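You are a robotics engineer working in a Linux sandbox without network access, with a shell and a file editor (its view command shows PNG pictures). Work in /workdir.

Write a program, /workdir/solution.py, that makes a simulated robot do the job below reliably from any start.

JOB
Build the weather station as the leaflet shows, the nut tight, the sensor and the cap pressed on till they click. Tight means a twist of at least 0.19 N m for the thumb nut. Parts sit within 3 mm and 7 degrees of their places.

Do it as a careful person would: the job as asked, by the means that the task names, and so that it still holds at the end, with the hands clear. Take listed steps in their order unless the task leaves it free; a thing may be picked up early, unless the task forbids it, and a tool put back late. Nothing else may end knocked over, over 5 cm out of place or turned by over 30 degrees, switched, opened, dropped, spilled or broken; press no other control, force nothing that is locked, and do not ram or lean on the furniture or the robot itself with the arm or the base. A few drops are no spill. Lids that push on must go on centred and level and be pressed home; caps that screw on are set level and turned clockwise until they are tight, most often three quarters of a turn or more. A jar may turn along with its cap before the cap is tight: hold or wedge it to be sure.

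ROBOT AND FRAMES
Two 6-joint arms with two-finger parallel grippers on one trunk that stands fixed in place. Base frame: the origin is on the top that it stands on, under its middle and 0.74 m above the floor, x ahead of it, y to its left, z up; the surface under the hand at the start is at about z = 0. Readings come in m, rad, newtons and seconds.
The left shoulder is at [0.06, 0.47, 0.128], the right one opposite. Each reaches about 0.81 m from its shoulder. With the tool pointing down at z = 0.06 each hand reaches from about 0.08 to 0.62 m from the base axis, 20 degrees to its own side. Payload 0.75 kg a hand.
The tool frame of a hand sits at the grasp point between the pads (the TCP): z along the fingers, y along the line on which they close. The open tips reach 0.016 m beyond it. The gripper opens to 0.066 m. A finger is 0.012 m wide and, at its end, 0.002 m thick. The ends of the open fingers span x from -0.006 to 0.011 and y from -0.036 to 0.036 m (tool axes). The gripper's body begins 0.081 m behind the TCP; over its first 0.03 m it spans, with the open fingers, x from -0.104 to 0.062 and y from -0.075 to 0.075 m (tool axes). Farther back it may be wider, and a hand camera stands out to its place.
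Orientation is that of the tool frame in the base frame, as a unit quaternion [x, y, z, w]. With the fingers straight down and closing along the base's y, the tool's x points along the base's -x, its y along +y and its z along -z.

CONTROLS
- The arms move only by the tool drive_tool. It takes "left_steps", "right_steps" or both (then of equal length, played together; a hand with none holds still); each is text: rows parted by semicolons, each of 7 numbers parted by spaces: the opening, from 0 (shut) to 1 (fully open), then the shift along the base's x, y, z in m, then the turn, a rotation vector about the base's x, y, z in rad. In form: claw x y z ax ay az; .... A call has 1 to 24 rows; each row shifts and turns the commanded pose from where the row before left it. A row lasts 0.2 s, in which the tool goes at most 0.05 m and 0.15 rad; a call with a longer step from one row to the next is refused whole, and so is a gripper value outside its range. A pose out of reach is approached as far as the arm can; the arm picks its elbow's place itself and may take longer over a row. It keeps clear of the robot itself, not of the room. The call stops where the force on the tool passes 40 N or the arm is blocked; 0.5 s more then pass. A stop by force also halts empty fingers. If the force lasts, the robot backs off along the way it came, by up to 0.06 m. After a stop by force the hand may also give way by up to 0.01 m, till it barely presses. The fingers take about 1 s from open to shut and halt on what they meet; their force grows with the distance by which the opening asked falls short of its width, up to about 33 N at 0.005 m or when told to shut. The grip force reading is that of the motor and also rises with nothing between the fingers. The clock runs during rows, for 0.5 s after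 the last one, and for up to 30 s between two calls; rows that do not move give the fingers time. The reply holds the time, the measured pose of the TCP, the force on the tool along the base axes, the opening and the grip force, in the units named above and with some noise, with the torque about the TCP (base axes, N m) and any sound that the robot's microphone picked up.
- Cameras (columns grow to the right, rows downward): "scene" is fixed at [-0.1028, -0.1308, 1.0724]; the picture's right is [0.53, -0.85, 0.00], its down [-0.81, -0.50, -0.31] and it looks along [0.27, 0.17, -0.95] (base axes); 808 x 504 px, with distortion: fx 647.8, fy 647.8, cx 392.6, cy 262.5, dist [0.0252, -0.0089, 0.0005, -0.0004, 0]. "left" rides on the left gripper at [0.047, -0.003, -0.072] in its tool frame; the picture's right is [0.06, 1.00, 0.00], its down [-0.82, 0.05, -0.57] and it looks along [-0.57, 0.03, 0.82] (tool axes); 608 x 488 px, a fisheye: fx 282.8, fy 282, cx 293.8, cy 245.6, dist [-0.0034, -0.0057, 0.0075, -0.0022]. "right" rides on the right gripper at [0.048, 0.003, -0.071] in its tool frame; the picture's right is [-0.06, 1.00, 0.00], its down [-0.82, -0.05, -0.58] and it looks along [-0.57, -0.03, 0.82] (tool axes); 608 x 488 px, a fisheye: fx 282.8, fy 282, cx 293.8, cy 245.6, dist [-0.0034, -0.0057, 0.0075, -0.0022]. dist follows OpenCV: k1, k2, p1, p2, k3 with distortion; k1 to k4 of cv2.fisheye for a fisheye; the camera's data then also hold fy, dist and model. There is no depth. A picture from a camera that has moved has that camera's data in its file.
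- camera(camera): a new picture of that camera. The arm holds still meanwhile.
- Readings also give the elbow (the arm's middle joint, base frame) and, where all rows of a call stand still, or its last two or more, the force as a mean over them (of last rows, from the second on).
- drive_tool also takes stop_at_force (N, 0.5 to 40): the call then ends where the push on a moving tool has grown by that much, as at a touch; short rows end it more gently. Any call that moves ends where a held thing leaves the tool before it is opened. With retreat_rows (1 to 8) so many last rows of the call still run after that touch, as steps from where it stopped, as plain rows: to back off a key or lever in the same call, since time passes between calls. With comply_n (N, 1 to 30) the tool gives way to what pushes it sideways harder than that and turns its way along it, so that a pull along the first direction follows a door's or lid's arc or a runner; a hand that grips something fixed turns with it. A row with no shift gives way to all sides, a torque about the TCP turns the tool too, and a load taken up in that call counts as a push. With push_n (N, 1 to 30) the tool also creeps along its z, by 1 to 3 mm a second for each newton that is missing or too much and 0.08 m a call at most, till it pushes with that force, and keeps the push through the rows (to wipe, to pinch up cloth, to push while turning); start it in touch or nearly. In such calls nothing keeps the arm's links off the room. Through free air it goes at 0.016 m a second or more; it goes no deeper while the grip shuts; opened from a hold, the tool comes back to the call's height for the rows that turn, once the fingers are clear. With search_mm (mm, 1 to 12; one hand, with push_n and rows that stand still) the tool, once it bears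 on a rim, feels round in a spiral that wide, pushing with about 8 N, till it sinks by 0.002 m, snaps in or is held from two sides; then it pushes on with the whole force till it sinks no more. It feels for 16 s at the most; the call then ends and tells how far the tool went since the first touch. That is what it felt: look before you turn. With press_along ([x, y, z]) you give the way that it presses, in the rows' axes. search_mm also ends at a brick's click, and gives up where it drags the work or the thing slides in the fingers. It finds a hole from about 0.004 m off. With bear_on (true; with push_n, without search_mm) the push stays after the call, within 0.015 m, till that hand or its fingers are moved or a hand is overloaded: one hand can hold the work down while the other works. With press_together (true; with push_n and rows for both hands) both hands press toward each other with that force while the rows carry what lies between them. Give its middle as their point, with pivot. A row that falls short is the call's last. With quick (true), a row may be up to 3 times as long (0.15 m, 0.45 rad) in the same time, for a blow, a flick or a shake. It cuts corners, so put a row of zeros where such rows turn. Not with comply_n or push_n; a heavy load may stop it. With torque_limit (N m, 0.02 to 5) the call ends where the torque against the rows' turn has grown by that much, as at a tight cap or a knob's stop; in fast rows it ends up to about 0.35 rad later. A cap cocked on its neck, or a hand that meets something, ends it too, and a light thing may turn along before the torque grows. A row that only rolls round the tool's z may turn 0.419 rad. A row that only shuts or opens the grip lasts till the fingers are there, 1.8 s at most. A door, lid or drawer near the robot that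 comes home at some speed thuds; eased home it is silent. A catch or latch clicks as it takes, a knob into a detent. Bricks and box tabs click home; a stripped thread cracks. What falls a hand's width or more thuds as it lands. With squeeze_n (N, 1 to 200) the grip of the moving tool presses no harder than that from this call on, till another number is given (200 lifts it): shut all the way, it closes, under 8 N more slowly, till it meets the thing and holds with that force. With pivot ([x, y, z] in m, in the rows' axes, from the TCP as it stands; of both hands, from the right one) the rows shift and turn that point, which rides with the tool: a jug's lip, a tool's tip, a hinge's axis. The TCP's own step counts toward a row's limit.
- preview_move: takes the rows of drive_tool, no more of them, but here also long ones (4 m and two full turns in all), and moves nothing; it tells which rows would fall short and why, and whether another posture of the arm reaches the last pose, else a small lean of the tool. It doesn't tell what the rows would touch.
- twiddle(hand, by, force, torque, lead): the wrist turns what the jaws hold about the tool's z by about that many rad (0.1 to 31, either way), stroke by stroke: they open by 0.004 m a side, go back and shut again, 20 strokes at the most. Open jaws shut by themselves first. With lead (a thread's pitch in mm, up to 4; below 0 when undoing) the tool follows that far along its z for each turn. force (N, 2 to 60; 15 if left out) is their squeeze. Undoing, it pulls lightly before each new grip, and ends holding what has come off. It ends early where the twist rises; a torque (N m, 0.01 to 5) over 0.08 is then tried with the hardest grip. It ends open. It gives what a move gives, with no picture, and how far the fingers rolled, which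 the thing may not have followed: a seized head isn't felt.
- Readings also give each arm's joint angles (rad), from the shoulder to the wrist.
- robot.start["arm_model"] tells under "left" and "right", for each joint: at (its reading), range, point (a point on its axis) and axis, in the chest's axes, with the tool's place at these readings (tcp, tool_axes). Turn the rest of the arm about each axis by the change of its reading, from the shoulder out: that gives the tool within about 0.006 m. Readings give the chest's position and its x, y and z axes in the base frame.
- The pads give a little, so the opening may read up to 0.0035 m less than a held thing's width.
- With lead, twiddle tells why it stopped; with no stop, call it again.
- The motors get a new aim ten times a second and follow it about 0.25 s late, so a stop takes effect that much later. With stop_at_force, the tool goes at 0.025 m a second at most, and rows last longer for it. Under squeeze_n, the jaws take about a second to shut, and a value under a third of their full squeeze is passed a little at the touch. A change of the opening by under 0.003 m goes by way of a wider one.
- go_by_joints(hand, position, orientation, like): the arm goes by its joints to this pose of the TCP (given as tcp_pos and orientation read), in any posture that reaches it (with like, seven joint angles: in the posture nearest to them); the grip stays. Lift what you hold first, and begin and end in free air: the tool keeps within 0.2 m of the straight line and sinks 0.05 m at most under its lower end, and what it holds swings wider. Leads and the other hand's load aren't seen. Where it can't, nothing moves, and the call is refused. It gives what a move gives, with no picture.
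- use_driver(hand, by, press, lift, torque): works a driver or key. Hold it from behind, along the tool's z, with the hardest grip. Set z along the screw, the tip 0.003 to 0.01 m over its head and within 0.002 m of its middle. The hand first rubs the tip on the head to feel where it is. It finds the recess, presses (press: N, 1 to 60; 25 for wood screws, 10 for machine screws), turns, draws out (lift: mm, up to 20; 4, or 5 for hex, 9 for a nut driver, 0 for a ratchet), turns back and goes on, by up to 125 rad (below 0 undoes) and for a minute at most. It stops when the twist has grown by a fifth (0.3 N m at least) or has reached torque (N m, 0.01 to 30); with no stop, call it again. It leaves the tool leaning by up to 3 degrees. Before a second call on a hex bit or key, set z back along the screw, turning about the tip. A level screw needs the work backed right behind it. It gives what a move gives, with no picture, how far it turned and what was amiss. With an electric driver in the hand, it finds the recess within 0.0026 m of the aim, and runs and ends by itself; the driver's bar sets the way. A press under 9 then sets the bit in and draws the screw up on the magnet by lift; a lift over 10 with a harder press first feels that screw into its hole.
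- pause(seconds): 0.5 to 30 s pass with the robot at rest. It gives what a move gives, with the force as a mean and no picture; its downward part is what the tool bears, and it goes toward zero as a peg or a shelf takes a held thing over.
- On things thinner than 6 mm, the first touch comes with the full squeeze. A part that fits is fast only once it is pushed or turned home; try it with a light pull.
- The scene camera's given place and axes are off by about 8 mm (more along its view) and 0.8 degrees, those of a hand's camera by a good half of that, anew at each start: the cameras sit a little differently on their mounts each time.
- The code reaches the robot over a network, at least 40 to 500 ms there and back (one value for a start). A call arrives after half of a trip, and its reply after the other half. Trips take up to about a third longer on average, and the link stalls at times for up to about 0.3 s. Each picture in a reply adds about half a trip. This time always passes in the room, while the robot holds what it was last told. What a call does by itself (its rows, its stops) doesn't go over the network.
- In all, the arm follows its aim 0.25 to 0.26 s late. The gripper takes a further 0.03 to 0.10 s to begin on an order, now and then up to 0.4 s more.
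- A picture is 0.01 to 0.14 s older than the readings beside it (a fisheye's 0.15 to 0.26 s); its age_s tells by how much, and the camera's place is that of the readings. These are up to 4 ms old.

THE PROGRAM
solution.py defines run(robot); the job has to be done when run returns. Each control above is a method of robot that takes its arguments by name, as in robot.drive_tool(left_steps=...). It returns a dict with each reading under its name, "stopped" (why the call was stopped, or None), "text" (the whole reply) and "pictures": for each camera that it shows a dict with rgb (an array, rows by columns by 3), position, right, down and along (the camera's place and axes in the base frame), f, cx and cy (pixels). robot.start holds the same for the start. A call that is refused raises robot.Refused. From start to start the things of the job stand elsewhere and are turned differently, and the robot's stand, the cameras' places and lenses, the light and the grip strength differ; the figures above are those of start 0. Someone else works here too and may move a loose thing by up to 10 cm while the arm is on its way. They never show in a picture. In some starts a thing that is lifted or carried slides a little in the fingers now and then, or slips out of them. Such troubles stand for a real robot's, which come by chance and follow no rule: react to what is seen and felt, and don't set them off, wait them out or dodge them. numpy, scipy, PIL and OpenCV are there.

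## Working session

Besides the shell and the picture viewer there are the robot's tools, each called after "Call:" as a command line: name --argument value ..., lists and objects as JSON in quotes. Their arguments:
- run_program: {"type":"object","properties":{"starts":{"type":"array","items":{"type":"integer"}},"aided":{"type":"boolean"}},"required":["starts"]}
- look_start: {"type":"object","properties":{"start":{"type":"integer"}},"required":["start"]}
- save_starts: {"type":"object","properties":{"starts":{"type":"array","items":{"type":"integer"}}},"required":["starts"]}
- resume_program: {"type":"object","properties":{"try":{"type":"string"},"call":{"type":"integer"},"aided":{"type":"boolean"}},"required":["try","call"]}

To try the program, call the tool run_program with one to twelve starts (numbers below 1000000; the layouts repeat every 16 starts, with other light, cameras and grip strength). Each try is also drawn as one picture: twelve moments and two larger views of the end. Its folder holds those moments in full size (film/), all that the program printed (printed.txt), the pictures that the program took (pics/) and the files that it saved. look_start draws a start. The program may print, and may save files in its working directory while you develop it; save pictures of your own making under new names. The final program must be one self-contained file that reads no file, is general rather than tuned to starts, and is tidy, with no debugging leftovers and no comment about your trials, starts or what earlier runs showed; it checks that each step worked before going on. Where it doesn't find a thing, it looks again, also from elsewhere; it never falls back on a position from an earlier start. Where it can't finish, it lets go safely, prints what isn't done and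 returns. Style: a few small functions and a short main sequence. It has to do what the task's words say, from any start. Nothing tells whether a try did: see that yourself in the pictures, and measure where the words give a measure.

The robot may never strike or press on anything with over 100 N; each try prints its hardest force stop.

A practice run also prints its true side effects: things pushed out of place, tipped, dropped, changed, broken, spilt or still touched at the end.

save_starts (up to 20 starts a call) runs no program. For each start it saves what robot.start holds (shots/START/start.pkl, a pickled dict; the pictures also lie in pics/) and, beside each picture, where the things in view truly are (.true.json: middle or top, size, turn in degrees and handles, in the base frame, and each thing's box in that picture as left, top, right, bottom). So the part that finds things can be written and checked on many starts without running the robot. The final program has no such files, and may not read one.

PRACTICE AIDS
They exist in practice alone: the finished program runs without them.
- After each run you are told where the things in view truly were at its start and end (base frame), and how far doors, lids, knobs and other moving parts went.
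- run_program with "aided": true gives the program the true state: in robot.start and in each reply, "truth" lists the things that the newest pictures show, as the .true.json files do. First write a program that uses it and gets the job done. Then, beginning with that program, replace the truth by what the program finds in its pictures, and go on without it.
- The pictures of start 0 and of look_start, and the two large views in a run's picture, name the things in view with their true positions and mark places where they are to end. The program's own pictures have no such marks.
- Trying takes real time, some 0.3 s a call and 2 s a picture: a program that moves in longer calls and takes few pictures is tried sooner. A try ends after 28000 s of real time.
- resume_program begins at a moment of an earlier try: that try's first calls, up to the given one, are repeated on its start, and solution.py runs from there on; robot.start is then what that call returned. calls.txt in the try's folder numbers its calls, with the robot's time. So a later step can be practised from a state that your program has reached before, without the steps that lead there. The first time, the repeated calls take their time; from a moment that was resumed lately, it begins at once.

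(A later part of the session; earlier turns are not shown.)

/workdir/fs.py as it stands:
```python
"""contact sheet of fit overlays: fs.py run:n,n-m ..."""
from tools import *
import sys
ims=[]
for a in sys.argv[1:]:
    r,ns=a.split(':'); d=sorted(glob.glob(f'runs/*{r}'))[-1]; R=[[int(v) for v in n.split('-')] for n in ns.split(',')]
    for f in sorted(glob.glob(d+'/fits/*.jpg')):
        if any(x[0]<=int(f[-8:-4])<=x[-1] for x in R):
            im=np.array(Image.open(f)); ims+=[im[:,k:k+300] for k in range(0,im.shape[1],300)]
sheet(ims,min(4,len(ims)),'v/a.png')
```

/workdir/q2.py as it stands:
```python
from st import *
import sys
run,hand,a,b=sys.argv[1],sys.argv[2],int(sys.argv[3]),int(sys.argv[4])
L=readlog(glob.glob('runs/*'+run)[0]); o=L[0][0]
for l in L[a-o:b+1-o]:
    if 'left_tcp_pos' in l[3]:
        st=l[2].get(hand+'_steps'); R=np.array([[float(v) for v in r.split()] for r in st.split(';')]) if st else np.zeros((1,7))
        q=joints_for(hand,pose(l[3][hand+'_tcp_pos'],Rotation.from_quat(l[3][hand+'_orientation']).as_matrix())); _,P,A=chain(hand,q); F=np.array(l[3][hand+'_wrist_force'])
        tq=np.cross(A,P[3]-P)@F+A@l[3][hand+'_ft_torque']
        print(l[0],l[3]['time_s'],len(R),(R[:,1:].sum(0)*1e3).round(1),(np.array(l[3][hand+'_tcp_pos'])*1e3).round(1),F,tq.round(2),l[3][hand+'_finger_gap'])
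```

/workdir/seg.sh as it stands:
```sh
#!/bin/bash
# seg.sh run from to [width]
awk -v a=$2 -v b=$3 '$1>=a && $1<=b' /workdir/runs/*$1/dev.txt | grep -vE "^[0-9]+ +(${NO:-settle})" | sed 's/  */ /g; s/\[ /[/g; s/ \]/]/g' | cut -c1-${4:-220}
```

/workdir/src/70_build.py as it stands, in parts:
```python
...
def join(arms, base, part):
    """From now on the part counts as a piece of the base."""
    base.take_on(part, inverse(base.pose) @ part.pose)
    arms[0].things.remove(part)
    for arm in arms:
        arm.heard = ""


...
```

Call:
run_program --starts '[34,36,38,39,40,41,42,43,44,45,46,47]'

```text
start 34: the program ran to its end; ended at 1860 s after 839 calls; force stops 0; side effects: none; picture: runs/031_start34/film.png
truly, at the start (base frame, m): mast foot middle [0.25, 0.007, 0.086], turned -8.0 degrees; louvre dish middle [0.145, 0.216, 0.008], turned 19.0 degrees; louvre dish middle [0.377, -0.019, 0.008], turned 172.0 degrees; louvre dish middle [0.184, 0.345, 0.008], turned -68.0 degrees; louvre dish middle [0.33, 0.187, 0.008], turned -26.0 degrees; roof dish middle [0.135, -0.01, 0.008], turned 39.0 degrees; ball bearing middle [0.257, -0.2, 0.021], turned -90.0 degrees; rotor hub middle [0.428, -0.337, 0.011], turned -165.0 degrees; wind cup middle [0.115, -0.109, 0.008], turned 118.0 degrees; wind cup middle [0.342, -0.187, 0.018], turned 169.0 degrees; wind cup middle [0.383, -0.132, 0.008], turned -48.0 degrees; humidity sensor middle [0.39, -0.266, 0.01], turned 5.0 degrees; thumb nut middle [0.178, -0.249, 0.007], turned -165.0 degrees; mast cap middle [0.367, -0.076, 0.012], turned 71.0 degrees; leaflet middle [0.574, -0.056, 0.133], turned -91.0 degrees; parts board middle [0.295, -0.245, 0.014], turned -90.0 degrees
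truly, at the end (base frame, m): mast foot middle [0.215, 0.084, 0.086], turned -28.0 degrees; louvre dish middle [0.215, 0.084, 0.052], turned 144.0 degrees; louvre dish middle [0.215, 0.084, 0.1], turned -56.0 degrees; louvre dish middle [0.216, 0.084, 0.084], turned -119.0 degrees; louvre dish middle [0.215, 0.084, 0.068], turned -106.0 degrees; roof dish middle [0.215, 0.084, 0.116], turned -29.0 degrees; rotor hub middle [0.216, 0.085, 0.151], turned 129.0 degrees; wind cup middle [0.26, 0.087, 0.166], turned 9.0 degrees; wind cup middle [0.191, 0.122, 0.166], turned 129.0 degrees; wind cup middle [0.196, 0.045, 0.166], turned -111.0 degrees; humidity sensor middle [0.207, 0.068, 0.029], turned -29.0 degrees; mast cap middle [0.215, 0.084, 0.176], turned 134.0 degrees; parts board middle [0.294, -0.246, 0.014], turned -90.0 degrees
Trouble: the cup is no longer where it was
left 0 t=1860 cpu=285

start 36: the program ran to its end; ended at 1660 s after 785 calls; force stops 0; side effects: none; picture: runs/031_start36/film.png
truly, at the start (base frame, m): mast foot middle [0.245, 0.019, 0.086], turned -118.0 degrees; louvre dish middle [0.374, 0.327, 0.008], turned 106.0 degrees; louvre dish middle [0.278, 0.279, 0.008], turned 22.0 degrees; louvre dish middle [0.077, 0.135, 0.008], turned 167.0 degrees; louvre dish middle [0.159, 0.225, 0.008], turned 159.0 degrees; roof dish middle [0.323, 0.451, 0.008], turned -153.0 degrees; ball bearing middle [0.207, -0.15, 0.021], turned -90.0 degrees; rotor hub middle [0.155, -0.272, 0.017], turned 112.0 degrees; wind cup middle [0.375, -0.134, 0.008], turned -103.0 degrees; wind cup middle [0.384, 0.075, 0.008], turned -158.0 degrees; wind cup middle [0.068, -0.031, 0.008], turned -142.0 degrees; humidity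 sensor middle [0.235, -0.215, 0.021], turned -53.0 degrees; thumb nut middle [0.371, -0.281, 0.007], turned -21.0 degrees; mast cap middle [0.217, 0.16, 0.012], turned 118.0 degrees; leaflet middle [0.544, 0.029, 0.133], turned -87.0 degrees; parts board middle [0.245, -0.195, 0.014], turned -90.0 degrees
truly, at the end (base frame, m): mast foot middle [0.225, 0.054, 0.086], turned -59.0 degrees; louvre dish middle [0.225, 0.053, 0.1], turned 1.0 degrees; louvre dish middle [0.224, 0.054, 0.052], turned -179.0 degrees; louvre dish middle [0.225, 0.054, 0.084], turned 46.0 degrees; louvre dish middle [0.225, 0.054, 0.068], turned 46.0 degrees; roof dish middle [0.225, 0.053, 0.116], turned 130.0 degrees; rotor hub middle [0.224, 0.054, 0.151], turned 75.0 degrees; wind cup middle [0.253, 0.019, 0.166], turned -45.0 degrees; wind cup middle [0.24, 0.096, 0.166], turned 75.0 degrees; wind cup middle [0.18, 0.047, 0.166], turned -165.0 degrees; humidity sensor middle [0.208, 0.044, 0.029], turned 121.0 degrees; mast cap middle [0.225, 0.054, 0.176], turned 86.0 degrees; parts board middle [0.244, -0.196, 0.014], turned -90.0 degrees
left 0 t=1660 cpu=252

start 38: the program ran to its end; ended at 1543 s after 775 calls; force stops 0; side effects: none; picture: runs/031_start38/film.png
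truly, at the start (base frame, m): mast foot middle [0.24, 0.069, 0.086], turned -102.0 degrees; louvre dish middle [0.228, 0.299, 0.008], turned 156.0 degrees; louvre dish middle [0.281, 0.195, 0.008], turned 110.0 degrees; louvre dish middle [0.268, 0.418, 0.008], turned -119.0 degrees; louvre dish middle [0.427, 0.29, 0.008], turned 87.0 degrees; roof dish middle [0.125, 0.288, 0.008], turned -151.0 degrees; ball bearing middle [0.266, -0.085, 0.021], turned -87.0 degrees; rotor hub middle [0.224, -0.153, 0.019], turned 179.0 degrees; wind cup middle [0.416, -0.059, 0.008], turned 118.0 degrees; wind cup middle [0.236, -0.355, 0.008], turned 65.0 degrees; wind cup middle [0.374, -0.372, 0.008], turned -35.0 degrees; humidity sensor middle [0.296, -0.227, 0.021], turned -63.0 degrees; thumb nut middle [0.166, -0.103, 0.007], turned 49.0 degrees; mast cap middle [0.364, 0.044, 0.012], turned 17.0 degrees; parts board middle [0.307, -0.128, 0.014], turned -87.0 degrees; leaflet middle [0.574, 0.0, 0.133], turned -91.0 degrees
truly, at the end (base frame, m): mast foot middle [0.204, 0.094, 0.086], turned -82.0 degrees; louvre dish middle [0.203, 0.095, 0.068], turned 1.0 degrees; louvre dish middle [0.204, 0.094, 0.052], turned -44.0 degrees; louvre dish middle [0.203, 0.095, 0.084], turned 1.0 degrees; louvre dish middle [0.203, 0.095, 0.1], turned -134.0 degrees; roof dish middle [0.203, 0.094, 0.116], turned 83.0 degrees; rotor hub middle [0.204, 0.094, 0.151], turned -135.0 degrees; wind cup middle [0.17, 0.066, 0.166], turned -135.0 degrees; wind cup middle [0.246, 0.079, 0.166], turned -15.0 degrees; wind cup middle [0.196, 0.138, 0.166], turned 105.0 degrees; humidity sensor middle [0.185, 0.091, 0.029], turned -81.0 degrees; thumb nut middle [0.204, 0.094, 0.131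], turned -167.0 degrees; mast cap middle [0.204, 0.094, 0.176], turned -21.0 degrees; parts board middle [0.307, -0.128, 0.014], turned -87.0 degrees
left 0 t=1543 cpu=256

start 39: the program ran to its end; ended at 1553 s after 798 calls; force stops 0; side effects: none; picture: runs/031_start39/film.png
truly, at the start (base frame, m): mast foot middle [0.157, 0.052, 0.086], turned 113.0 degrees; louvre dish middle [-0.013, 0.105, 0.008], turned -114.0 degrees; louvre dish middle [0.196, 0.173, 0.008], turned 21.0 degrees; louvre dish middle [0.009, 0.274, 0.008], turned 121.0 degrees; louvre dish middle [0.165, 0.281, 0.008], turned 87.0 degrees; roof dish middle [0.265, 0.364, 0.008], turned 161.0 degrees; ball bearing middle [0.137, -0.208, 0.021], turned -91.0 degrees; rotor hub middle [0.078, -0.318, 0.017], turned 81.0 degrees; wind cup middle [0.206, -0.064, 0.008], turned -146.0 degrees; wind cup middle [0.372, -0.28, 0.008], turned -43.0 degrees; wind cup middle [0.328, -0.382, 0.008], turned -14.0 degrees; humidity sensor middle [0.073, -0.14, 0.01], turned 48.0 degrees; thumb nut middle [0.317, -0.094, 0.007], turned 129.0 degrees; mast cap middle [0.361, -0.186, 0.012], turned 34.0 degrees; leaflet middle [0.497, 0.026, 0.133], turned -88.0 degrees; parts board middle [0.174, -0.253, 0.014], turned -91.0 degrees
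truly, at the end (base frame, m): mast foot middle [0.197, 0.064, 0.086], turned 45.0 degrees; louvre dish middle [0.196, 0.063, 0.1], turned 92.0 degrees; louvre dish middle [0.196, 0.063, 0.068], turned 138.0 degrees; louvre dish middle [0.196, 0.063, 0.084], turned 2.0 degrees; louvre dish middle [0.196, 0.063, 0.052], turned 48.0 degrees; roof dish middle [0.196, 0.064, 0.116], turned 153.0 degrees; rotor hub middle [0.196, 0.064, 0.151], turned -35.0 degrees; wind cup middle [0.205, 0.108, 0.166], turned 85.0 degrees; wind cup middle [0.23, 0.035, 0.166], turned -35.0 degrees; wind cup middle [0.154, 0.049, 0.166], turned -155.0 degrees; humidity sensor middle [0.21, 0.05, 0.029], turned 44.0 degrees; thumb nut middle [0.197, 0.064, 0.131], turned 0.0 degrees; mast cap middle [0.197, 0.064, 0.176], turned 73.0 degrees; parts board middle [0.174, -0.253, 0.014], turned -91.0 degrees; leaflet middle [0.497, 0.026, 0.133], turned -88.0 degrees
left 0 t=1552 cpu=246

start 40: the program ran to its end; ended at 1816 s after 790 calls; force stops 0; side effects: none; picture: runs/031_start40/film.png
truly, at the start (base frame, m): mast foot middle [0.291, -0.004, 0.086], turned 103.0 degrees; louvre dish middle [0.228, 0.343, 0.008], turned 38.0 degrees; louvre dish middle [0.316, 0.346, 0.008], turned 0.0 degrees; louvre dish middle [0.367, 0.187, 0.008], turned -149.0 degrees; louvre dish middle [0.092, 0.194, 0.008], turned 77.0 degrees; roof dish middle [0.273, 0.113, 0.008], turned 67.0 degrees; ball bearing middle [0.257, -0.2, 0.021], turned -90.0 degrees; rotor hub middle [0.173, -0.153, 0.011], turned 163.0 degrees; wind cup middle [0.09, 0.096, 0.008], turned 122.0 degrees; wind cup middle [0.246, -0.306, 0.018], turned -7.0 degrees; wind cup middle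 [0.413, -0.219, 0.008], turned 43.0 degrees; humidity sensor middle [0.371, -0.396, 0.01], turned -71.0 degrees; thumb nut middle [0.285, -0.334, 0.018], turned -169.0 degrees; mast cap middle [0.175, -0.422, 0.012], turned -156.0 degrees; leaflet middle [0.547, -0.102, 0.133], turned -87.0 degrees; parts board middle [0.295, -0.245, 0.014], turned -90.0 degrees
truly, at the end (base frame, m): mast foot middle [0.211, 0.009, 0.086], turned 25.0 degrees; louvre dish middle [0.211, 0.009, 0.068], turned 108.0 degrees; louvre dish middle [0.211, 0.009, 0.084], turned 63.0 degrees; louvre dish middle [0.211, 0.009, 0.1], turned -72.0 degrees; louvre dish middle [0.211, 0.009, 0.052], turned 13.0 degrees; roof dish middle [0.211, 0.009, 0.116], turned -73.0 degrees; rotor hub middle [0.211, 0.009, 0.151], turned 114.0 degrees; wind cup middle [0.255, 0.0, 0.166], turned -6.0 degrees; wind cup middle [0.197, 0.051, 0.166], turned 114.0 degrees; wind cup middle [0.181, -0.024, 0.166], turned -126.0 degrees; humidity sensor middle [0.219, -0.008, 0.029], turned 25.0 degrees; mast cap middle [0.211, 0.009, 0.176], turned -122.0 degrees; parts board middle [0.295, -0.246, 0.014], turned -90.0 degrees; leaflet middle [0.547, -0.102, 0.133], turned -87.0 degrees
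left 0 t=1816 cpu=266

start 41: the program ran to its end; ended at 829 s after 436 calls; force stops 1, the hardest at 40 N; side effects: none; picture: runs/031_start41/film.png
truly, at the start (base frame, m): mast foot middle [0.135, 0.003, 0.086], turned 72.0 degrees; louvre dish middle [0.104, 0.16, 0.008], turned 21.0 degrees; louvre dish middle [0.103, 0.352, 0.008], turned -97.0 degrees; louvre dish middle [0.26, 0.093, 0.008], turned 172.0 degrees; louvre dish middle [0.311, 0.301, 0.008], turned -128.0 degrees; roof dish middle [0.212, 0.198, 0.008], turned -36.0 degrees; ball bearing middle [0.207, -0.2, 0.021], turned -90.0 degrees; rotor hub middle [0.194, -0.279, 0.022], turned -136.0 degrees; wind cup middle [0.031, -0.216, 0.008], turned -131.0 degrees; wind cup middle [0.333, -0.166, 0.011], turned 1.0 degrees; wind cup middle [0.322, -0.041, 0.008], turned 53.0 degrees; humidity sensor middle [0.182, -0.395, 0.005], turned 154.0 degrees; thumb nut middle [0.162, -0.101, 0.007], turned -104.0 degrees; mast cap middle [0.444, -0.336, 0.012], turned -39.0 degrees; leaflet middle [0.519, 0.065, 0.133], turned -94.0 degrees; parts board middle [0.245, -0.245, 0.014], turned -90.0 degrees
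truly, at the end (base frame, m): mast foot middle [0.135, 0.003, 0.086], turned 72.0 degrees; louvre dish middle [0.104, 0.16, 0.008], turned 21.0 degrees; louvre dish middle [0.103, 0.352, 0.008], turned -97.0 degrees; louvre dish middle [0.26, 0.093, 0.008], turned 172.0 degrees; louvre dish middle [0.311, 0.301, 0.008], turned -128.0 degrees; roof dish middle [0.212, 0.198, 0.008], turned -36.0 degrees; ball bearing middle [0.207, -0.2, 0.021], turned -90.0 degrees; rotor hub middle [0.194, -0.279, 0.022], turned -136.0 degrees; wind cup middle [0.031, -0.216, 0.008], turned -131.0 degrees; wind cup middle [0.333, -0.166, 0.011], turned 1.0 degrees; wind cup middle [0.322, -0.041, 0.008], turned 53.0 degrees; humidity sensor middle [0.182, -0.395, 0.005], turned 154.0 degrees; thumb nut middle [0.162, -0.101, 0.007], turned -104.0 degrees; mast cap middle [0.444, -0.336, 0.012], turned -39.0 degrees; parts board middle [0.245, -0.245, 0.014], turned -90.0 degrees; leaflet middle [0.519, 0.065, 0.133], turned -94.0 degrees
Trouble: the right arm came too close to the robot
Trouble: the right arm came too close to the robot
Trouble: the right arm came too close to the robot
Trouble: the right arm came too close to the robot
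Trouble: stopped in row 3 (right hand): the force on the tool passed its limit at 40 N (the readings are from after the stop); the commanded pose is n
Trouble: the right arm came too close to the robot
left 13 t=829 cpu=71

start 42: the program ran to its end; ended at 1737 s after 801 calls; force stops 0; side effects: none; picture: runs/031_start42/film.png
truly, at the start (base frame, m): mast foot middle [0.223, 0.023, 0.086], turned 63.0 degrees; louvre dish middle [0.231, 0.142, 0.008], turned -4.0 degrees; louvre dish middle [0.34, 0.161, 0.008], turned -133.0 degrees; louvre dish middle [0.204, 0.33, 0.008], turned -90.0 degrees; louvre dish middle [0.366, 0.365, 0.008], turned 9.0 degrees; roof dish middle [0.279, 0.341, 0.008], turned 80.0 degrees; ball bearing middle [0.257, -0.15, 0.021], turned -90.0 degrees; rotor hub middle [0.411, -0.213, 0.011], turned -150.0 degrees; wind cup middle [0.336, -0.385, 0.008], turned -166.0 degrees; wind cup middle [0.442, -0.029, 0.008], turned 100.0 degrees; wind cup middle [0.226, -0.326, 0.009], turned -50.0 degrees; humidity sensor middle [0.369, -0.004, 0.01], turned -72.0 degrees; thumb nut middle [0.174, -0.192, 0.007], turned 126.0 degrees; mast cap middle [0.107, -0.145, 0.012], turned 180.0 degrees; parts board middle [0.295, -0.195, 0.014], turned -90.0 degrees; leaflet middle [0.588, -0.081, 0.133], turned -89.0 degrees
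truly, at the end (base frame, m): mast foot middle [0.221, 0.041, 0.086], turned 14.0 degrees; louvre dish middle [0.221, 0.041, 0.068], turned 7.0 degrees; louvre dish middle [0.221, 0.041, 0.084], turned -173.0 degrees; louvre dish middle [0.221, 0.041, 0.052], turned 49.0 degrees; louvre dish middle [0.221, 0.041, 0.1], turned 53.0 degrees; roof dish middle [0.221, 0.041, 0.116], turned 98.0 degrees; rotor hub middle [0.221, 0.041, 0.151], turned -23.0 degrees; wind cup middle [0.26, 0.02, 0.166], turned -23.0 degrees; wind cup middle [0.22, 0.085, 0.166], turned 97.0 degrees; wind cup middle [0.183, 0.017, 0.166], turned -143.0 degrees; humidity sensor middle [0.226, 0.022, 0.029], turned 14.0 degrees; mast cap middle [0.221, 0.041, 0.176], turned -132.0 degrees; parts board middle [0.295, -0.195, 0.014], turned -90.0 degrees
Trouble: the cup is no longer where it was
left 0 t=1737 cpu=265

start 43: the program ran to its end; ended at 1340 s after 712 calls; force stops 1, the hardest at 40 N; side effects: none; picture: runs/031_start43/film.png
truly, at the start (base frame, m): mast foot middle [0.211, 0.034, 0.086], turned -96.0 degrees; louvre dish middle [0.146, 0.138, 0.008], turned -77.0 degrees; louvre dish middle [0.027, 0.325, 0.008], turned 33.0 degrees; louvre dish middle [0.024, 0.109, 0.008], turned -80.0 degrees; louvre dish middle [0.288, 0.271, 0.008], turned -144.0 degrees; roof dish middle [0.231, 0.436, 0.008], turned -159.0 degrees; ball bearing middle [0.207, -0.15, 0.021], turned -90.0 degrees; rotor hub middle [0.317, -0.009, 0.011], turned 49.0 degrees; wind cup middle [0.243, 0.156, 0.008], turned -151.0 degrees; wind cup middle [0.275, -0.221, 0.019], turned 11.0 degrees; wind cup middle [0.02, -0.216, 0.008], turned -10.0 degrees; humidity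 sensor middle [0.135, 0.064, 0.01], turned -130.0 degrees; thumb nut middle [0.15, -0.113, 0.007], turned -172.0 degrees; mast cap middle [0.385, -0.34, 0.012], turned -93.0 degrees; leaflet middle [0.506, -0.013, 0.133], turned -79.0 degrees; parts board middle [0.245, -0.195, 0.014], turned -90.0 degrees
truly, at the end (base frame, m): mast foot middle [0.196, 0.045, 0.086], turned -172.0 degrees; louvre dish middle [0.196, 0.045, 0.068], turned 75.0 degrees; louvre dish middle [0.196, 0.045, 0.1], turned 121.0 degrees; louvre dish middle [0.196, 0.045, 0.084], turned 121.0 degrees; louvre dish middle [0.196, 0.045, 0.052], turned -15.0 degrees; roof dish middle [0.196, 0.045, 0.116], turned -65.0 degrees; rotor hub middle [0.196, 0.045, 0.151], turned 78.0 degrees; wind cup middle [0.21, 0.088, 0.166], turned 78.0 degrees; wind cup middle [0.153, 0.035, 0.166], turned -162.0 degrees; wind cup middle [0.227, 0.012, 0.166], turned -42.0 degrees; humidity sensor middle [0.193, 0.064, 0.029], turned -174.0 degrees; mast cap middle [0.196, 0.045, 0.176], turned -94.0 degrees; parts board middle [0.245, -0.196, 0.014], turned -90.0 degrees
left 0 t=1340 cpu=239

start 44: the program ran to its end; ended at 1725 s after 889 calls; force stops 0; side effects: none; picture: runs/031_start44/film.png
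truly, at the start (base frame, m): mast foot middle [0.273, 0.107, 0.086], turned -84.0 degrees; louvre dish middle [0.391, 0.063, 0.008], turned 27.0 degrees; louvre dish middle [0.315, 0.277, 0.008], turned 19.0 degrees; louvre dish middle [0.132, 0.157, 0.008], turned 71.0 degrees; louvre dish middle [0.272, 0.415, 0.008], turned -162.0 degrees; roof dish middle [0.367, 0.393, 0.008], turned -116.0 degrees; ball bearing middle [0.208, -0.079, 0.021], turned -95.0 degrees; rotor hub middle [0.152, -0.23, 0.019], turned -146.0 degrees; wind cup middle [0.468, -0.18, 0.008], turned -46.0 degrees; wind cup middle [0.169, -0.354, 0.008], turned -97.0 degrees; wind cup middle [0.533, -0.076, 0.008], turned 66.0 degrees; humidity sensor middle [0.311, -0.156, 0.021], turned 111.0 degrees; thumb nut middle [0.429, -0.078, 0.007], turned 2.0 degrees; mast cap middle [0.393, -0.019, 0.012], turned -141.0 degrees; parts board middle [0.241, -0.127, 0.014], turned -95.0 degrees; leaflet middle [0.55, 0.19, 0.133], turned -92.0 degrees
truly, at the end (base frame, m): mast foot middle [0.214, 0.106, 0.086], turned -155.0 degrees; louvre dish middle [0.214, 0.107, 0.084], turned 162.0 degrees; louvre dish middle [0.214, 0.107, 0.1], turned -18.0 degrees; louvre dish middle [0.213, 0.107, 0.068], turned -108.0 degrees; louvre dish middle [0.213, 0.107, 0.052], turned -18.0 degrees; roof dish middle [0.214, 0.107, 0.116], turned -10.0 degrees; rotor hub middle [0.214, 0.106, 0.151], turned -114.0 degrees; wind cup middle [0.258, 0.106, 0.166], turned 6.0 degrees; wind cup middle [0.191, 0.145, 0.166], turned 126.0 degrees; wind cup middle [0.192, 0.067, 0.166], turned -114.0 degrees; mast cap middle [0.214, 0.106, 0.176], turned -179.0 degrees; parts board middle [0.242, -0.127,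 0.014], turned -95.0 degrees; leaflet middle [0.55, 0.19, 0.133], turned -92.0 degrees
Trouble: the fingers missed the louvre
left 0 t=1724 cpu=277

start 45: the program ran to its end; ended at 1959 s after 807 calls; force stops 0; side effects: none; picture: runs/031_start45/film.png
truly, at the start (base frame, m): mast foot middle [0.217, 0.11, 0.086], turned 122.0 degrees; louvre dish middle [0.442, 0.341, 0.008], turned 81.0 degrees; louvre dish middle [0.133, -0.025, 0.008], turned -44.0 degrees; louvre dish middle [0.39, 0.242, 0.008], turned -168.0 degrees; louvre dish middle [0.108, 0.274, 0.008], turned 166.0 degrees; roof dish middle [0.266, 0.292, 0.008], turned -50.0 degrees; ball bearing middle [0.257, -0.1, 0.021], turned -90.0 degrees; rotor hub middle [0.305, -0.231, 0.022], turned 2.0 degrees; wind cup middle [0.193, -0.129, 0.008], turned 64.0 degrees; wind cup middle [0.408, 0.118, 0.008], turned -8.0 degrees; wind cup middle [0.308, -0.372, 0.008], turned -146.0 degrees; humidity sensor middle [0.235, 0.005, 0.01], turned -52.0 degrees; thumb nut middle [0.395, -0.212, 0.007], turned -116.0 degrees; mast cap middle [0.318, 0.065, 0.012], turned 146.0 degrees; parts board middle [0.295, -0.145, 0.014], turned -90.0 degrees; leaflet middle [0.573, -0.014, 0.133], turned -92.0 degrees
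truly, at the end (base frame, m): mast foot middle [0.202, 0.125, 0.086], turned 90.0 degrees; louvre dish middle [0.202, 0.125, 0.1], turned 164.0 degrees; louvre dish middle [0.202, 0.125, 0.084], turned 81.0 degrees; louvre dish middle [0.202, 0.125, 0.068], turned -55.0 degrees; louvre dish middle [0.202, 0.125, 0.052], turned -10.0 degrees; roof dish middle [0.202, 0.125, 0.116], turned -100.0 degrees; rotor hub middle [0.202, 0.125, 0.151], turned -154.0 degrees; wind cup middle [0.237, 0.097, 0.166], turned -34.0 degrees; wind cup middle [0.21, 0.169, 0.166], turned 86.0 degrees; wind cup middle [0.161, 0.109, 0.166], turned -154.0 degrees; humidity sensor middle [0.221, 0.125, 0.029], turned 91.0 degrees; mast cap middle [0.202, 0.125, 0.176], turned -53.0 degrees; parts board middle [0.295, -0.145, 0.014], turned -90.0 degrees
Trouble: no nut is to be seen
left 0 t=1959 cpu=255

start 46: the program ran to its end; ended at 1712 s after 805 calls; force stops 0; side effects: none; picture: runs/031_start46/film.png
truly, at the start (base frame, m): mast foot middle [0.306, 0.099, 0.086], turned 105.0 degrees; louvre dish middle [0.15, 0.147, 0.008], turned -63.0 degrees; louvre dish middle [0.34, 0.21, 0.008], turned -99.0 degrees; louvre dish middle [0.231, 0.309, 0.008], turned -169.0 degrees; louvre dish middle [0.459, 0.34, 0.008], turned -43.0 degrees; roof dish middle [0.143, 0.323, 0.008], turned 107.0 degrees; ball bearing middle [0.257, -0.1, 0.021], turned -90.0 degrees; rotor hub middle [0.411, 0.038, 0.011], turned 178.0 degrees; wind cup middle [0.421, -0.159, 0.008], turned -3.0 degrees; wind cup middle [0.129, -0.281, 0.008], turned -81.0 degrees; wind cup middle [0.175, 0.052, 0.008], turned 80.0 degrees; humidity sensor middle [0.2, -0.131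, 0.01], turned -89.0 degrees; thumb nut middle [0.335, -0.028, 0.018], turned 77.0 degrees; mast cap middle [0.434, 0.166, 0.012], turned -151.0 degrees; parts board middle [0.295, -0.145, 0.014], turned -90.0 degrees; leaflet middle [0.57, 0.053, 0.133], turned -87.0 degrees
truly, at the end (base frame, m): mast foot middle [0.265, 0.085, 0.086], turned 39.0 degrees; louvre dish middle [0.265, 0.085, 0.052], turned -93.0 degrees; louvre dish middle [0.265, 0.085, 0.068], turned -48.0 degrees; louvre dish middle [0.265, 0.085, 0.084], turned -93.0 degrees; louvre dish middle [0.265, 0.085, 0.1], turned -93.0 degrees; roof dish middle [0.265, 0.085, 0.116], turned 160.0 degrees; rotor hub middle [0.265, 0.085, 0.151], turned 121.0 degrees; wind cup middle [0.24, 0.048, 0.166], turned -119.0 degrees; wind cup middle [0.246, 0.125, 0.166], turned 121.0 degrees; wind cup middle [0.31, 0.082, 0.166], turned 1.0 degrees; humidity sensor middle [0.277, 0.07, 0.029], turned 38.0 degrees; thumb nut middle [0.265, 0.085, 0.131], turned -115.0 degrees; mast cap middle [0.265, 0.085, 0.176], turned -110.0 degrees; parts board middle [0.295, -0.145, 0.014], turned -90.0 degrees
left 0 t=1712 cpu=258

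start 47: the program ran to its end; ended at 2923 s after 1451 calls; force stops 0; side effects: none; picture: runs/031_start47/film.png
truly, at the start (base frame, m): mast foot middle [0.179, 0.04, 0.086], turned 32.0 degrees; louvre dish middle [0.307, 0.297, 0.008], turned -129.0 degrees; louvre dish middle [0.065, 0.209, 0.008], turned -144.0 degrees; louvre dish middle [0.294, 0.141, 0.008], turned 82.0 degrees; louvre dish middle [0.299, -0.007, 0.008], turned -28.0 degrees; roof dish middle [0.067, 0.316, 0.008], turned 65.0 degrees; ball bearing middle [0.207, -0.15, 0.021], turned -90.0 degrees; rotor hub middle [0.157, -0.327, 0.017], turned 55.0 degrees; wind cup middle [0.392, -0.177, 0.008], turned 97.0 degrees; wind cup middle [0.029, -0.092, 0.008], turned 137.0 degrees; wind cup middle [0.255, -0.199, 0.019], turned 146.0 degrees; humidity sensor middle [0.293, -0.156, 0.021], turned 58.0 degrees; thumb nut middle [0.33, -0.294, 0.01], turned 165.0 degrees; mast cap middle [0.368, 0.174, 0.012], turned -95.0 degrees; leaflet middle [0.539, 0.077, 0.133], turned -86.0 degrees; parts board middle [0.245, -0.195, 0.014], turned -90.0 degrees
truly, at the end (base frame, m): mast foot middle [0.16, 0.072, 0.086], turned -15.0 degrees; louvre dish middle [0.16, 0.072, 0.084], turned -118.0 degrees; louvre dish middle [0.16, 0.072, 0.068], turned 151.0 degrees; louvre dish middle [0.16, 0.071, 0.052], turned -2.0 degrees; louvre dish middle [0.16, 0.071, 0.1], turned 143.0 degrees; roof dish middle [0.16, 0.071, 0.116], turned 137.0 degrees; rotor hub middle [0.16, 0.072, 0.151], turned 76.0 degrees; wind cup middle [0.188, 0.038, 0.166], turned -44.0 degrees; wind cup middle [0.116, 0.064, 0.166], turned -164.0 degrees; wind cup middle [0.175, 0.114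, 0.166], turned 76.0 degrees; humidity sensor middle [0.155, 0.053, 0.029], turned -15.0 degrees; thumb nut middle [0.16, 0.072, 0.131], turned 15.0 degrees; mast cap middle [0.16, 0.072, 0.176], turned -175.0 degrees; parts board middle [0.244, -0.196, 0.014], turned -90.0 degrees; leaflet middle [0.539, 0.077, 0.133], turned -86.0 degrees
Trouble: the cup does not sit in its place
Trouble: the cup is not where it should be
Trouble: the cup is no longer where it was
Trouble: the cup is no longer where it was
Trouble: the cup does not sit in its place
Trouble: the right arm came too close to the robot
left 0 t=2923 cpu=495
```

```bash
cd /workdir
grep -h TROUBLE runs/031_*/dev.txt /dev/null -H | sed 's/runs.031_start//; s/.dev.txt//; s/'"'"'//g; s/succeeds, //' | cut -c1-190; grep -H TEXT runs/031_*/dev.txt | grep -v "torque grew\|heard: snap$" | sed 's/runs.031_start//; s/.dev.txt//; s/TEXT drive_tool//' | cut -c1-200 | head -40
```

```text
34:733 TROUBLE the cup is no longer where it was [mount_cup, put_on, bring, take]
41:71 TROUBLE the right arm came too close to the robot [mount_sensor, put_on, bring, choose, lay_out, take, slide, follow]
41:142 TROUBLE the right arm came too close to the robot [mount_sensor, put_on, bring, choose, lay_out, take, slide, follow]
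41:214 TROUBLE the right arm came too close to the robot [mount_sensor, put_on, bring, choose, lay_out, take, slide, follow]
41:283 TROUBLE the right arm came too close to the robot [mount_sensor, put_on, bring, choose, lay_out, take, slide, follow]
41:361 TROUBLE stopped in row 3 (right hand): the force on the tool passed its limit at 40 N (the readings are from after the stop); the commanded pose is now the measured one [mount_sensor,
41:433 TROUBLE the right arm came too close to the robot [mount_sensor, put_on, bring, choose, lay_out, take, slide, follow]
42:620 TROUBLE the cup is no longer where it was [mount_cup, put_on, bring, take]
44:210 TROUBLE the fingers missed the louvre [stack, put_on, bring, take]
45:349 TROUBLE no nut is to be seen [mount_nut, put_on, bring, choose]
47:722 TROUBLE the cup does not sit in its place [mount_cup, put_on]
47:959 TROUBLE the cup is not where it should be [mount_cup, put_on, insert, measure, observe]
47:1054 TROUBLE the cup is no longer where it was [mount_cup, put_on, bring, take]
47:1139 TROUBLE the cup is no longer where it was [mount_cup, put_on, bring, take]
47:1248 TROUBLE the cup does not sit in its place [mount_cup, put_on]
47:1324 TROUBLE the right arm came too close to the robot [mount_cup, put_on, bring, take, slide, follow]
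36:128  {} heard: pop
38:113  {} heard: pop
39:389  {} right hand out of reach, approached as far as the arm can: row 17 (row 17: the arm can't take that pose from this posture; short by 0.021 m and 0.035 rad)
41:71  {} right hand out of reach, approached as far as the arm can: row 3 (row 3: the arm would meet the robot's body; short by 0.005 m and 0.0 rad)
41:142  {} right hand out of reach, approached as far as the arm can: row 2 (row 2: the arm would meet the robot's body; short by 0.005 m and 0.0 rad)
41:192  {} right hand out of reach, approached as far as the arm can: row 9 (row 9: joint 5 at its end (1 is at the shoulder); short by 0.003 m and 0.035 rad)
41:214  {} right hand out of reach, approached as far as the arm can: row 3 (row 3: the arm would meet the robot's body; short by 0.005 m and 0.0 rad)
41:283  {} right hand out of reach, approached as far as the arm can: row 2 (row 2: the arm would meet the robot's body; short by 0.005 m and 0.0 rad)
41:361  {} stopped in row 3 (right hand): the force on the tool passed its limit at 40 N (the readings are from after the stop); the commanded pose is now the measured one
41:433  {} right hand out of reach, approached as far as the arm can: row 2 (row 2: the arm would meet the robot's body; short by 0.006 m and 0.0 rad)
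42:686  {} left hand out of reach, approached as far as the arm can: row 11 (row 11: the arm can't take that pose from this posture; short by 0.022 m and 0.07 rad)
42:700  {} left hand out of reach, approached as far as the arm can: row 13 (row 13: the arm is stretched; short by 0.017 m and 0.035 rad)
42:701  {} left hand out of reach, approached as far as the arm can: row 7 (row 7: joint 1 at its end (1 is at the shoulder); short by 0.036 m and 0.07 rad)
43:442  {} stopped in row 7 (left hand): the force on the tool passed its limit at 40 N (the readings are from after the stop); the commanded pose is now the measured one
47:725  {} heard: thud
47:1251  {} heard: thud
47:1324  {} right hand out of reach, approached as far as the arm can: row 3 (row 3: the arm would meet the robot's body; short by 0.008 m and 0.0 rad)
```

```bash
cd /workdir && NO="settle|dip" ./seg.sh 031_start47 665 725 190 | uniq -w 16 | tail -22; python fs.py 031_start47:700-722
```

```text
674 fit observe cup 0.54/381 d[-2.2 -1.8 1.3 2.3 0.8 0.4] rotor 0.75/1083 d[0.2 0. -0.1 0.2 1.1 1.1] rel [19.1 -3.1 44.1] [3.7 -1.3] -1
677 fit observe cup 0.51/382 d[-0. -0. -0.1 -0.1 -0.2 0.1] rotor 0.76/1095 d[0.2 -0. 0.3 0.2 -0.2 -0.1] rel [18.3 -2.5 44.8] [-0.8 -0.5] 1
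684 fit observe cup 0.51/379 d[-0.8 -0.2 0.4 0.4 0.3 1.] rotor 0.73/1073 d[0.6 0.4 -0.2 0.4 0.2 3.4] rel [18.2 -2.3 44.6] [1.9 -0.8] -2
687 fit observe cup 0.50/372 d[-1.4 -0.4 0.1 0.2 -0.2 2.] rotor 0.82/1079 d[-0.1 -0.1 -0. -0.3 -0.2 -0.6] rel [17.9 -2.8 45.5] [-0.1 -0.8] 3
700 fit observe cup 0.45/398 d[-0.6 -0.1 0.2 0.6 -0.5 1.2] rotor 0.77/1069 d[-0. -0.1 -0.4 0.1 -0.1 3.1] rel [19.4 1.3 45.4] [2.2 -1.6] -2
703 fit observe cup 0.53/398 d[-0.2 0. 0.1 -1.6 2. 0.4] rotor 0.87/1014 d[-0.6 0. 0.2 -0.5 -1.4 -2.1] rel [22.4 5. 42.8] [-0.8 2.9] 2
716 fit observe cup 0.61/329 d[1.1 0.5 -0. 1.1 -1.9 -1.] rotor 0.85/978 d[0.9 -0.1 -0.4 0.2 0.6 3.3] rel [17.6 0.7 30.] [1.2 -3.2] -4
722 fit observe rotor 0.78/864 d[-0.8 2.3 1.1 -0.3 0.1 -2.7]
722 fit sits cup 0.17/363 d[-0.8 -0.2 -1.5 0.2 -1.1 -0.1] rotor 0.80/856 d[0.1 0.1 0. 0. 0. 0.1] rel [17. -0.9 26.2] [-0.2 -1.1] 0
722 seated cup [-0.02 -0.92 -1.55] 1.11
722 TROUBLE the cup does not sit in its place ['succeeds', 'mount_cup', 'put_on']
723 SAVE t722 t=1288 cpu=198
725 TEXT drive_tool {} heard: thud
```

View /workdir/v/a.png

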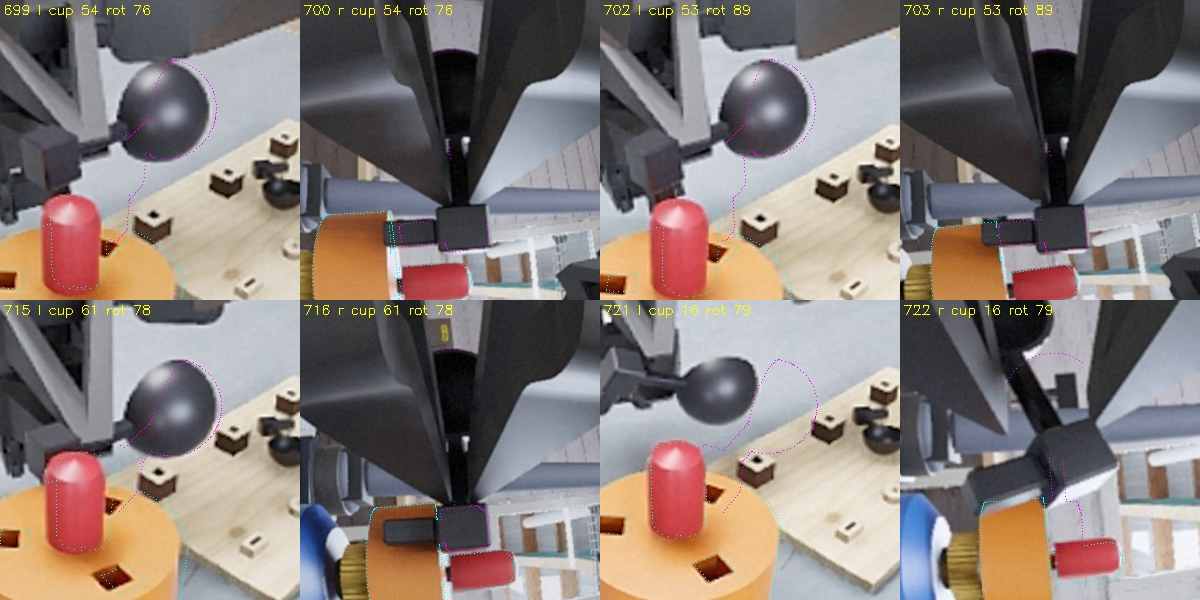

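```bash
cd /workdir && cat > r1.py <<'E'
import re,glob,sys,numpy as np
for d in sorted(sum([glob.glob(f'runs/{a}*') for a in sys.argv[1:]],[])):
    out=[];first=False
    for l in open(d+'/dev.txt'):
        if ' gap ' in l: first=True
        m=re.match(r'(\d+) fit observe (\w+) ([\d.]+)/(\d+) d\[(.*?)\].*rel',l)
        if m:
            v=np.array(m[5].split(),float); sh,ro=np.linalg.norm(v[:3]),np.linalg.norm(v[3:5] if m[2] not in('cup','sensor') else v[3:])
            if m[2]!='nut' or first:
              if (first and m[2]=='cup') or sh>2.5 or ro>6: out.append(f"{m[1]}{'*' if first else ''} {m[2][:3]} {m[3][1:]} {sh:.0f}mm {ro:.0f}°")
            first=False
    print(d[-2:],' | '.join(out[:9]))
E
python r1.py 030 031; python fs.py 031_start47:959,1054,1139,1248 031_start34:733 031_start42:620 031_start44:200-210
```

```text
32 104* sen .73 3mm 7° | 368* nut .93 4mm 2° | 648* cup .93 1mm 1° | 793* cup .85 2mm 1° | 945* cup .75 2mm 2°
33 775* cup .69 2mm 2° | 775 cup .55 0mm 6° | 778 cup .75 0mm 6°
35 113 sen .62 8mm 5° | 670* cup .76 0mm 1° | 726* cup .81 0mm 2° | 789* cup .75 2mm 5°
37 809* cup .88 2mm 2° | 846* cup .92 2mm 3° | 915* cup .87 2mm 1°
34 111 sen .50 8mm 9° | 132* lou .78 3mm 4° | 637* cup .77 1mm 1° | 676* cup .91 1mm 3° | 816* cup .83 0mm 2°
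36 648* cup .88 3mm 3° | 683* cup .88 1mm 2° | 760* cup .72 1mm 2°
38 100* sen .81 3mm 4° | 639* cup .98 1mm 3° | 697* cup .94 1mm 4° | 754* cup .82 1mm 4°
39 164* sen .87 3mm 2° | 679* cup .92 1mm 4° | 736* cup .85 2mm 2° | 778* cup .92 1mm 1°
40 118* sen .74 3mm 1° | 640* cup .93 1mm 0° | 702* cup .77 1mm 1° | 768* cup .63 1mm 4°
41 
42 157* lou .61 4mm 6° | 236* lou .77 3mm 3° | 555* cup .73 3mm 2° | 703* cup .93 3mm 5° | 778* cup .84 1mm 2° | 792 cup .84 2mm 9°
43 556* cup .82 3mm 3° | 595* cup .58 2mm 5° | 653* cup .80 1mm 0°
44 723* cup .87 2mm 2° | 797* cup .77 1mm 2° | 870* cup .93 1mm 2°
45 699* cup .88 1mm 3° | 733* cup .74 2mm 1° | 787* cup .58 2mm 2°
46 236 lou .94 3mm 0° | 639* cup .82 1mm 7° | 721* cup .85 2mm 2° | 783* cup .62 1mm 3°
47 101 sen .53 2mm 6° | 139 lou .45 4mm 0° | 610* cup .64 4mm 5° | 663 cup .51 3mm 5° | 674 cup .54 3mm 2° | 822* cup .74 1mm 4° | 879* cup .76 1mm 1° | 959* cup .20 4mm 5° | 959 cup .19 10mm 7°
```

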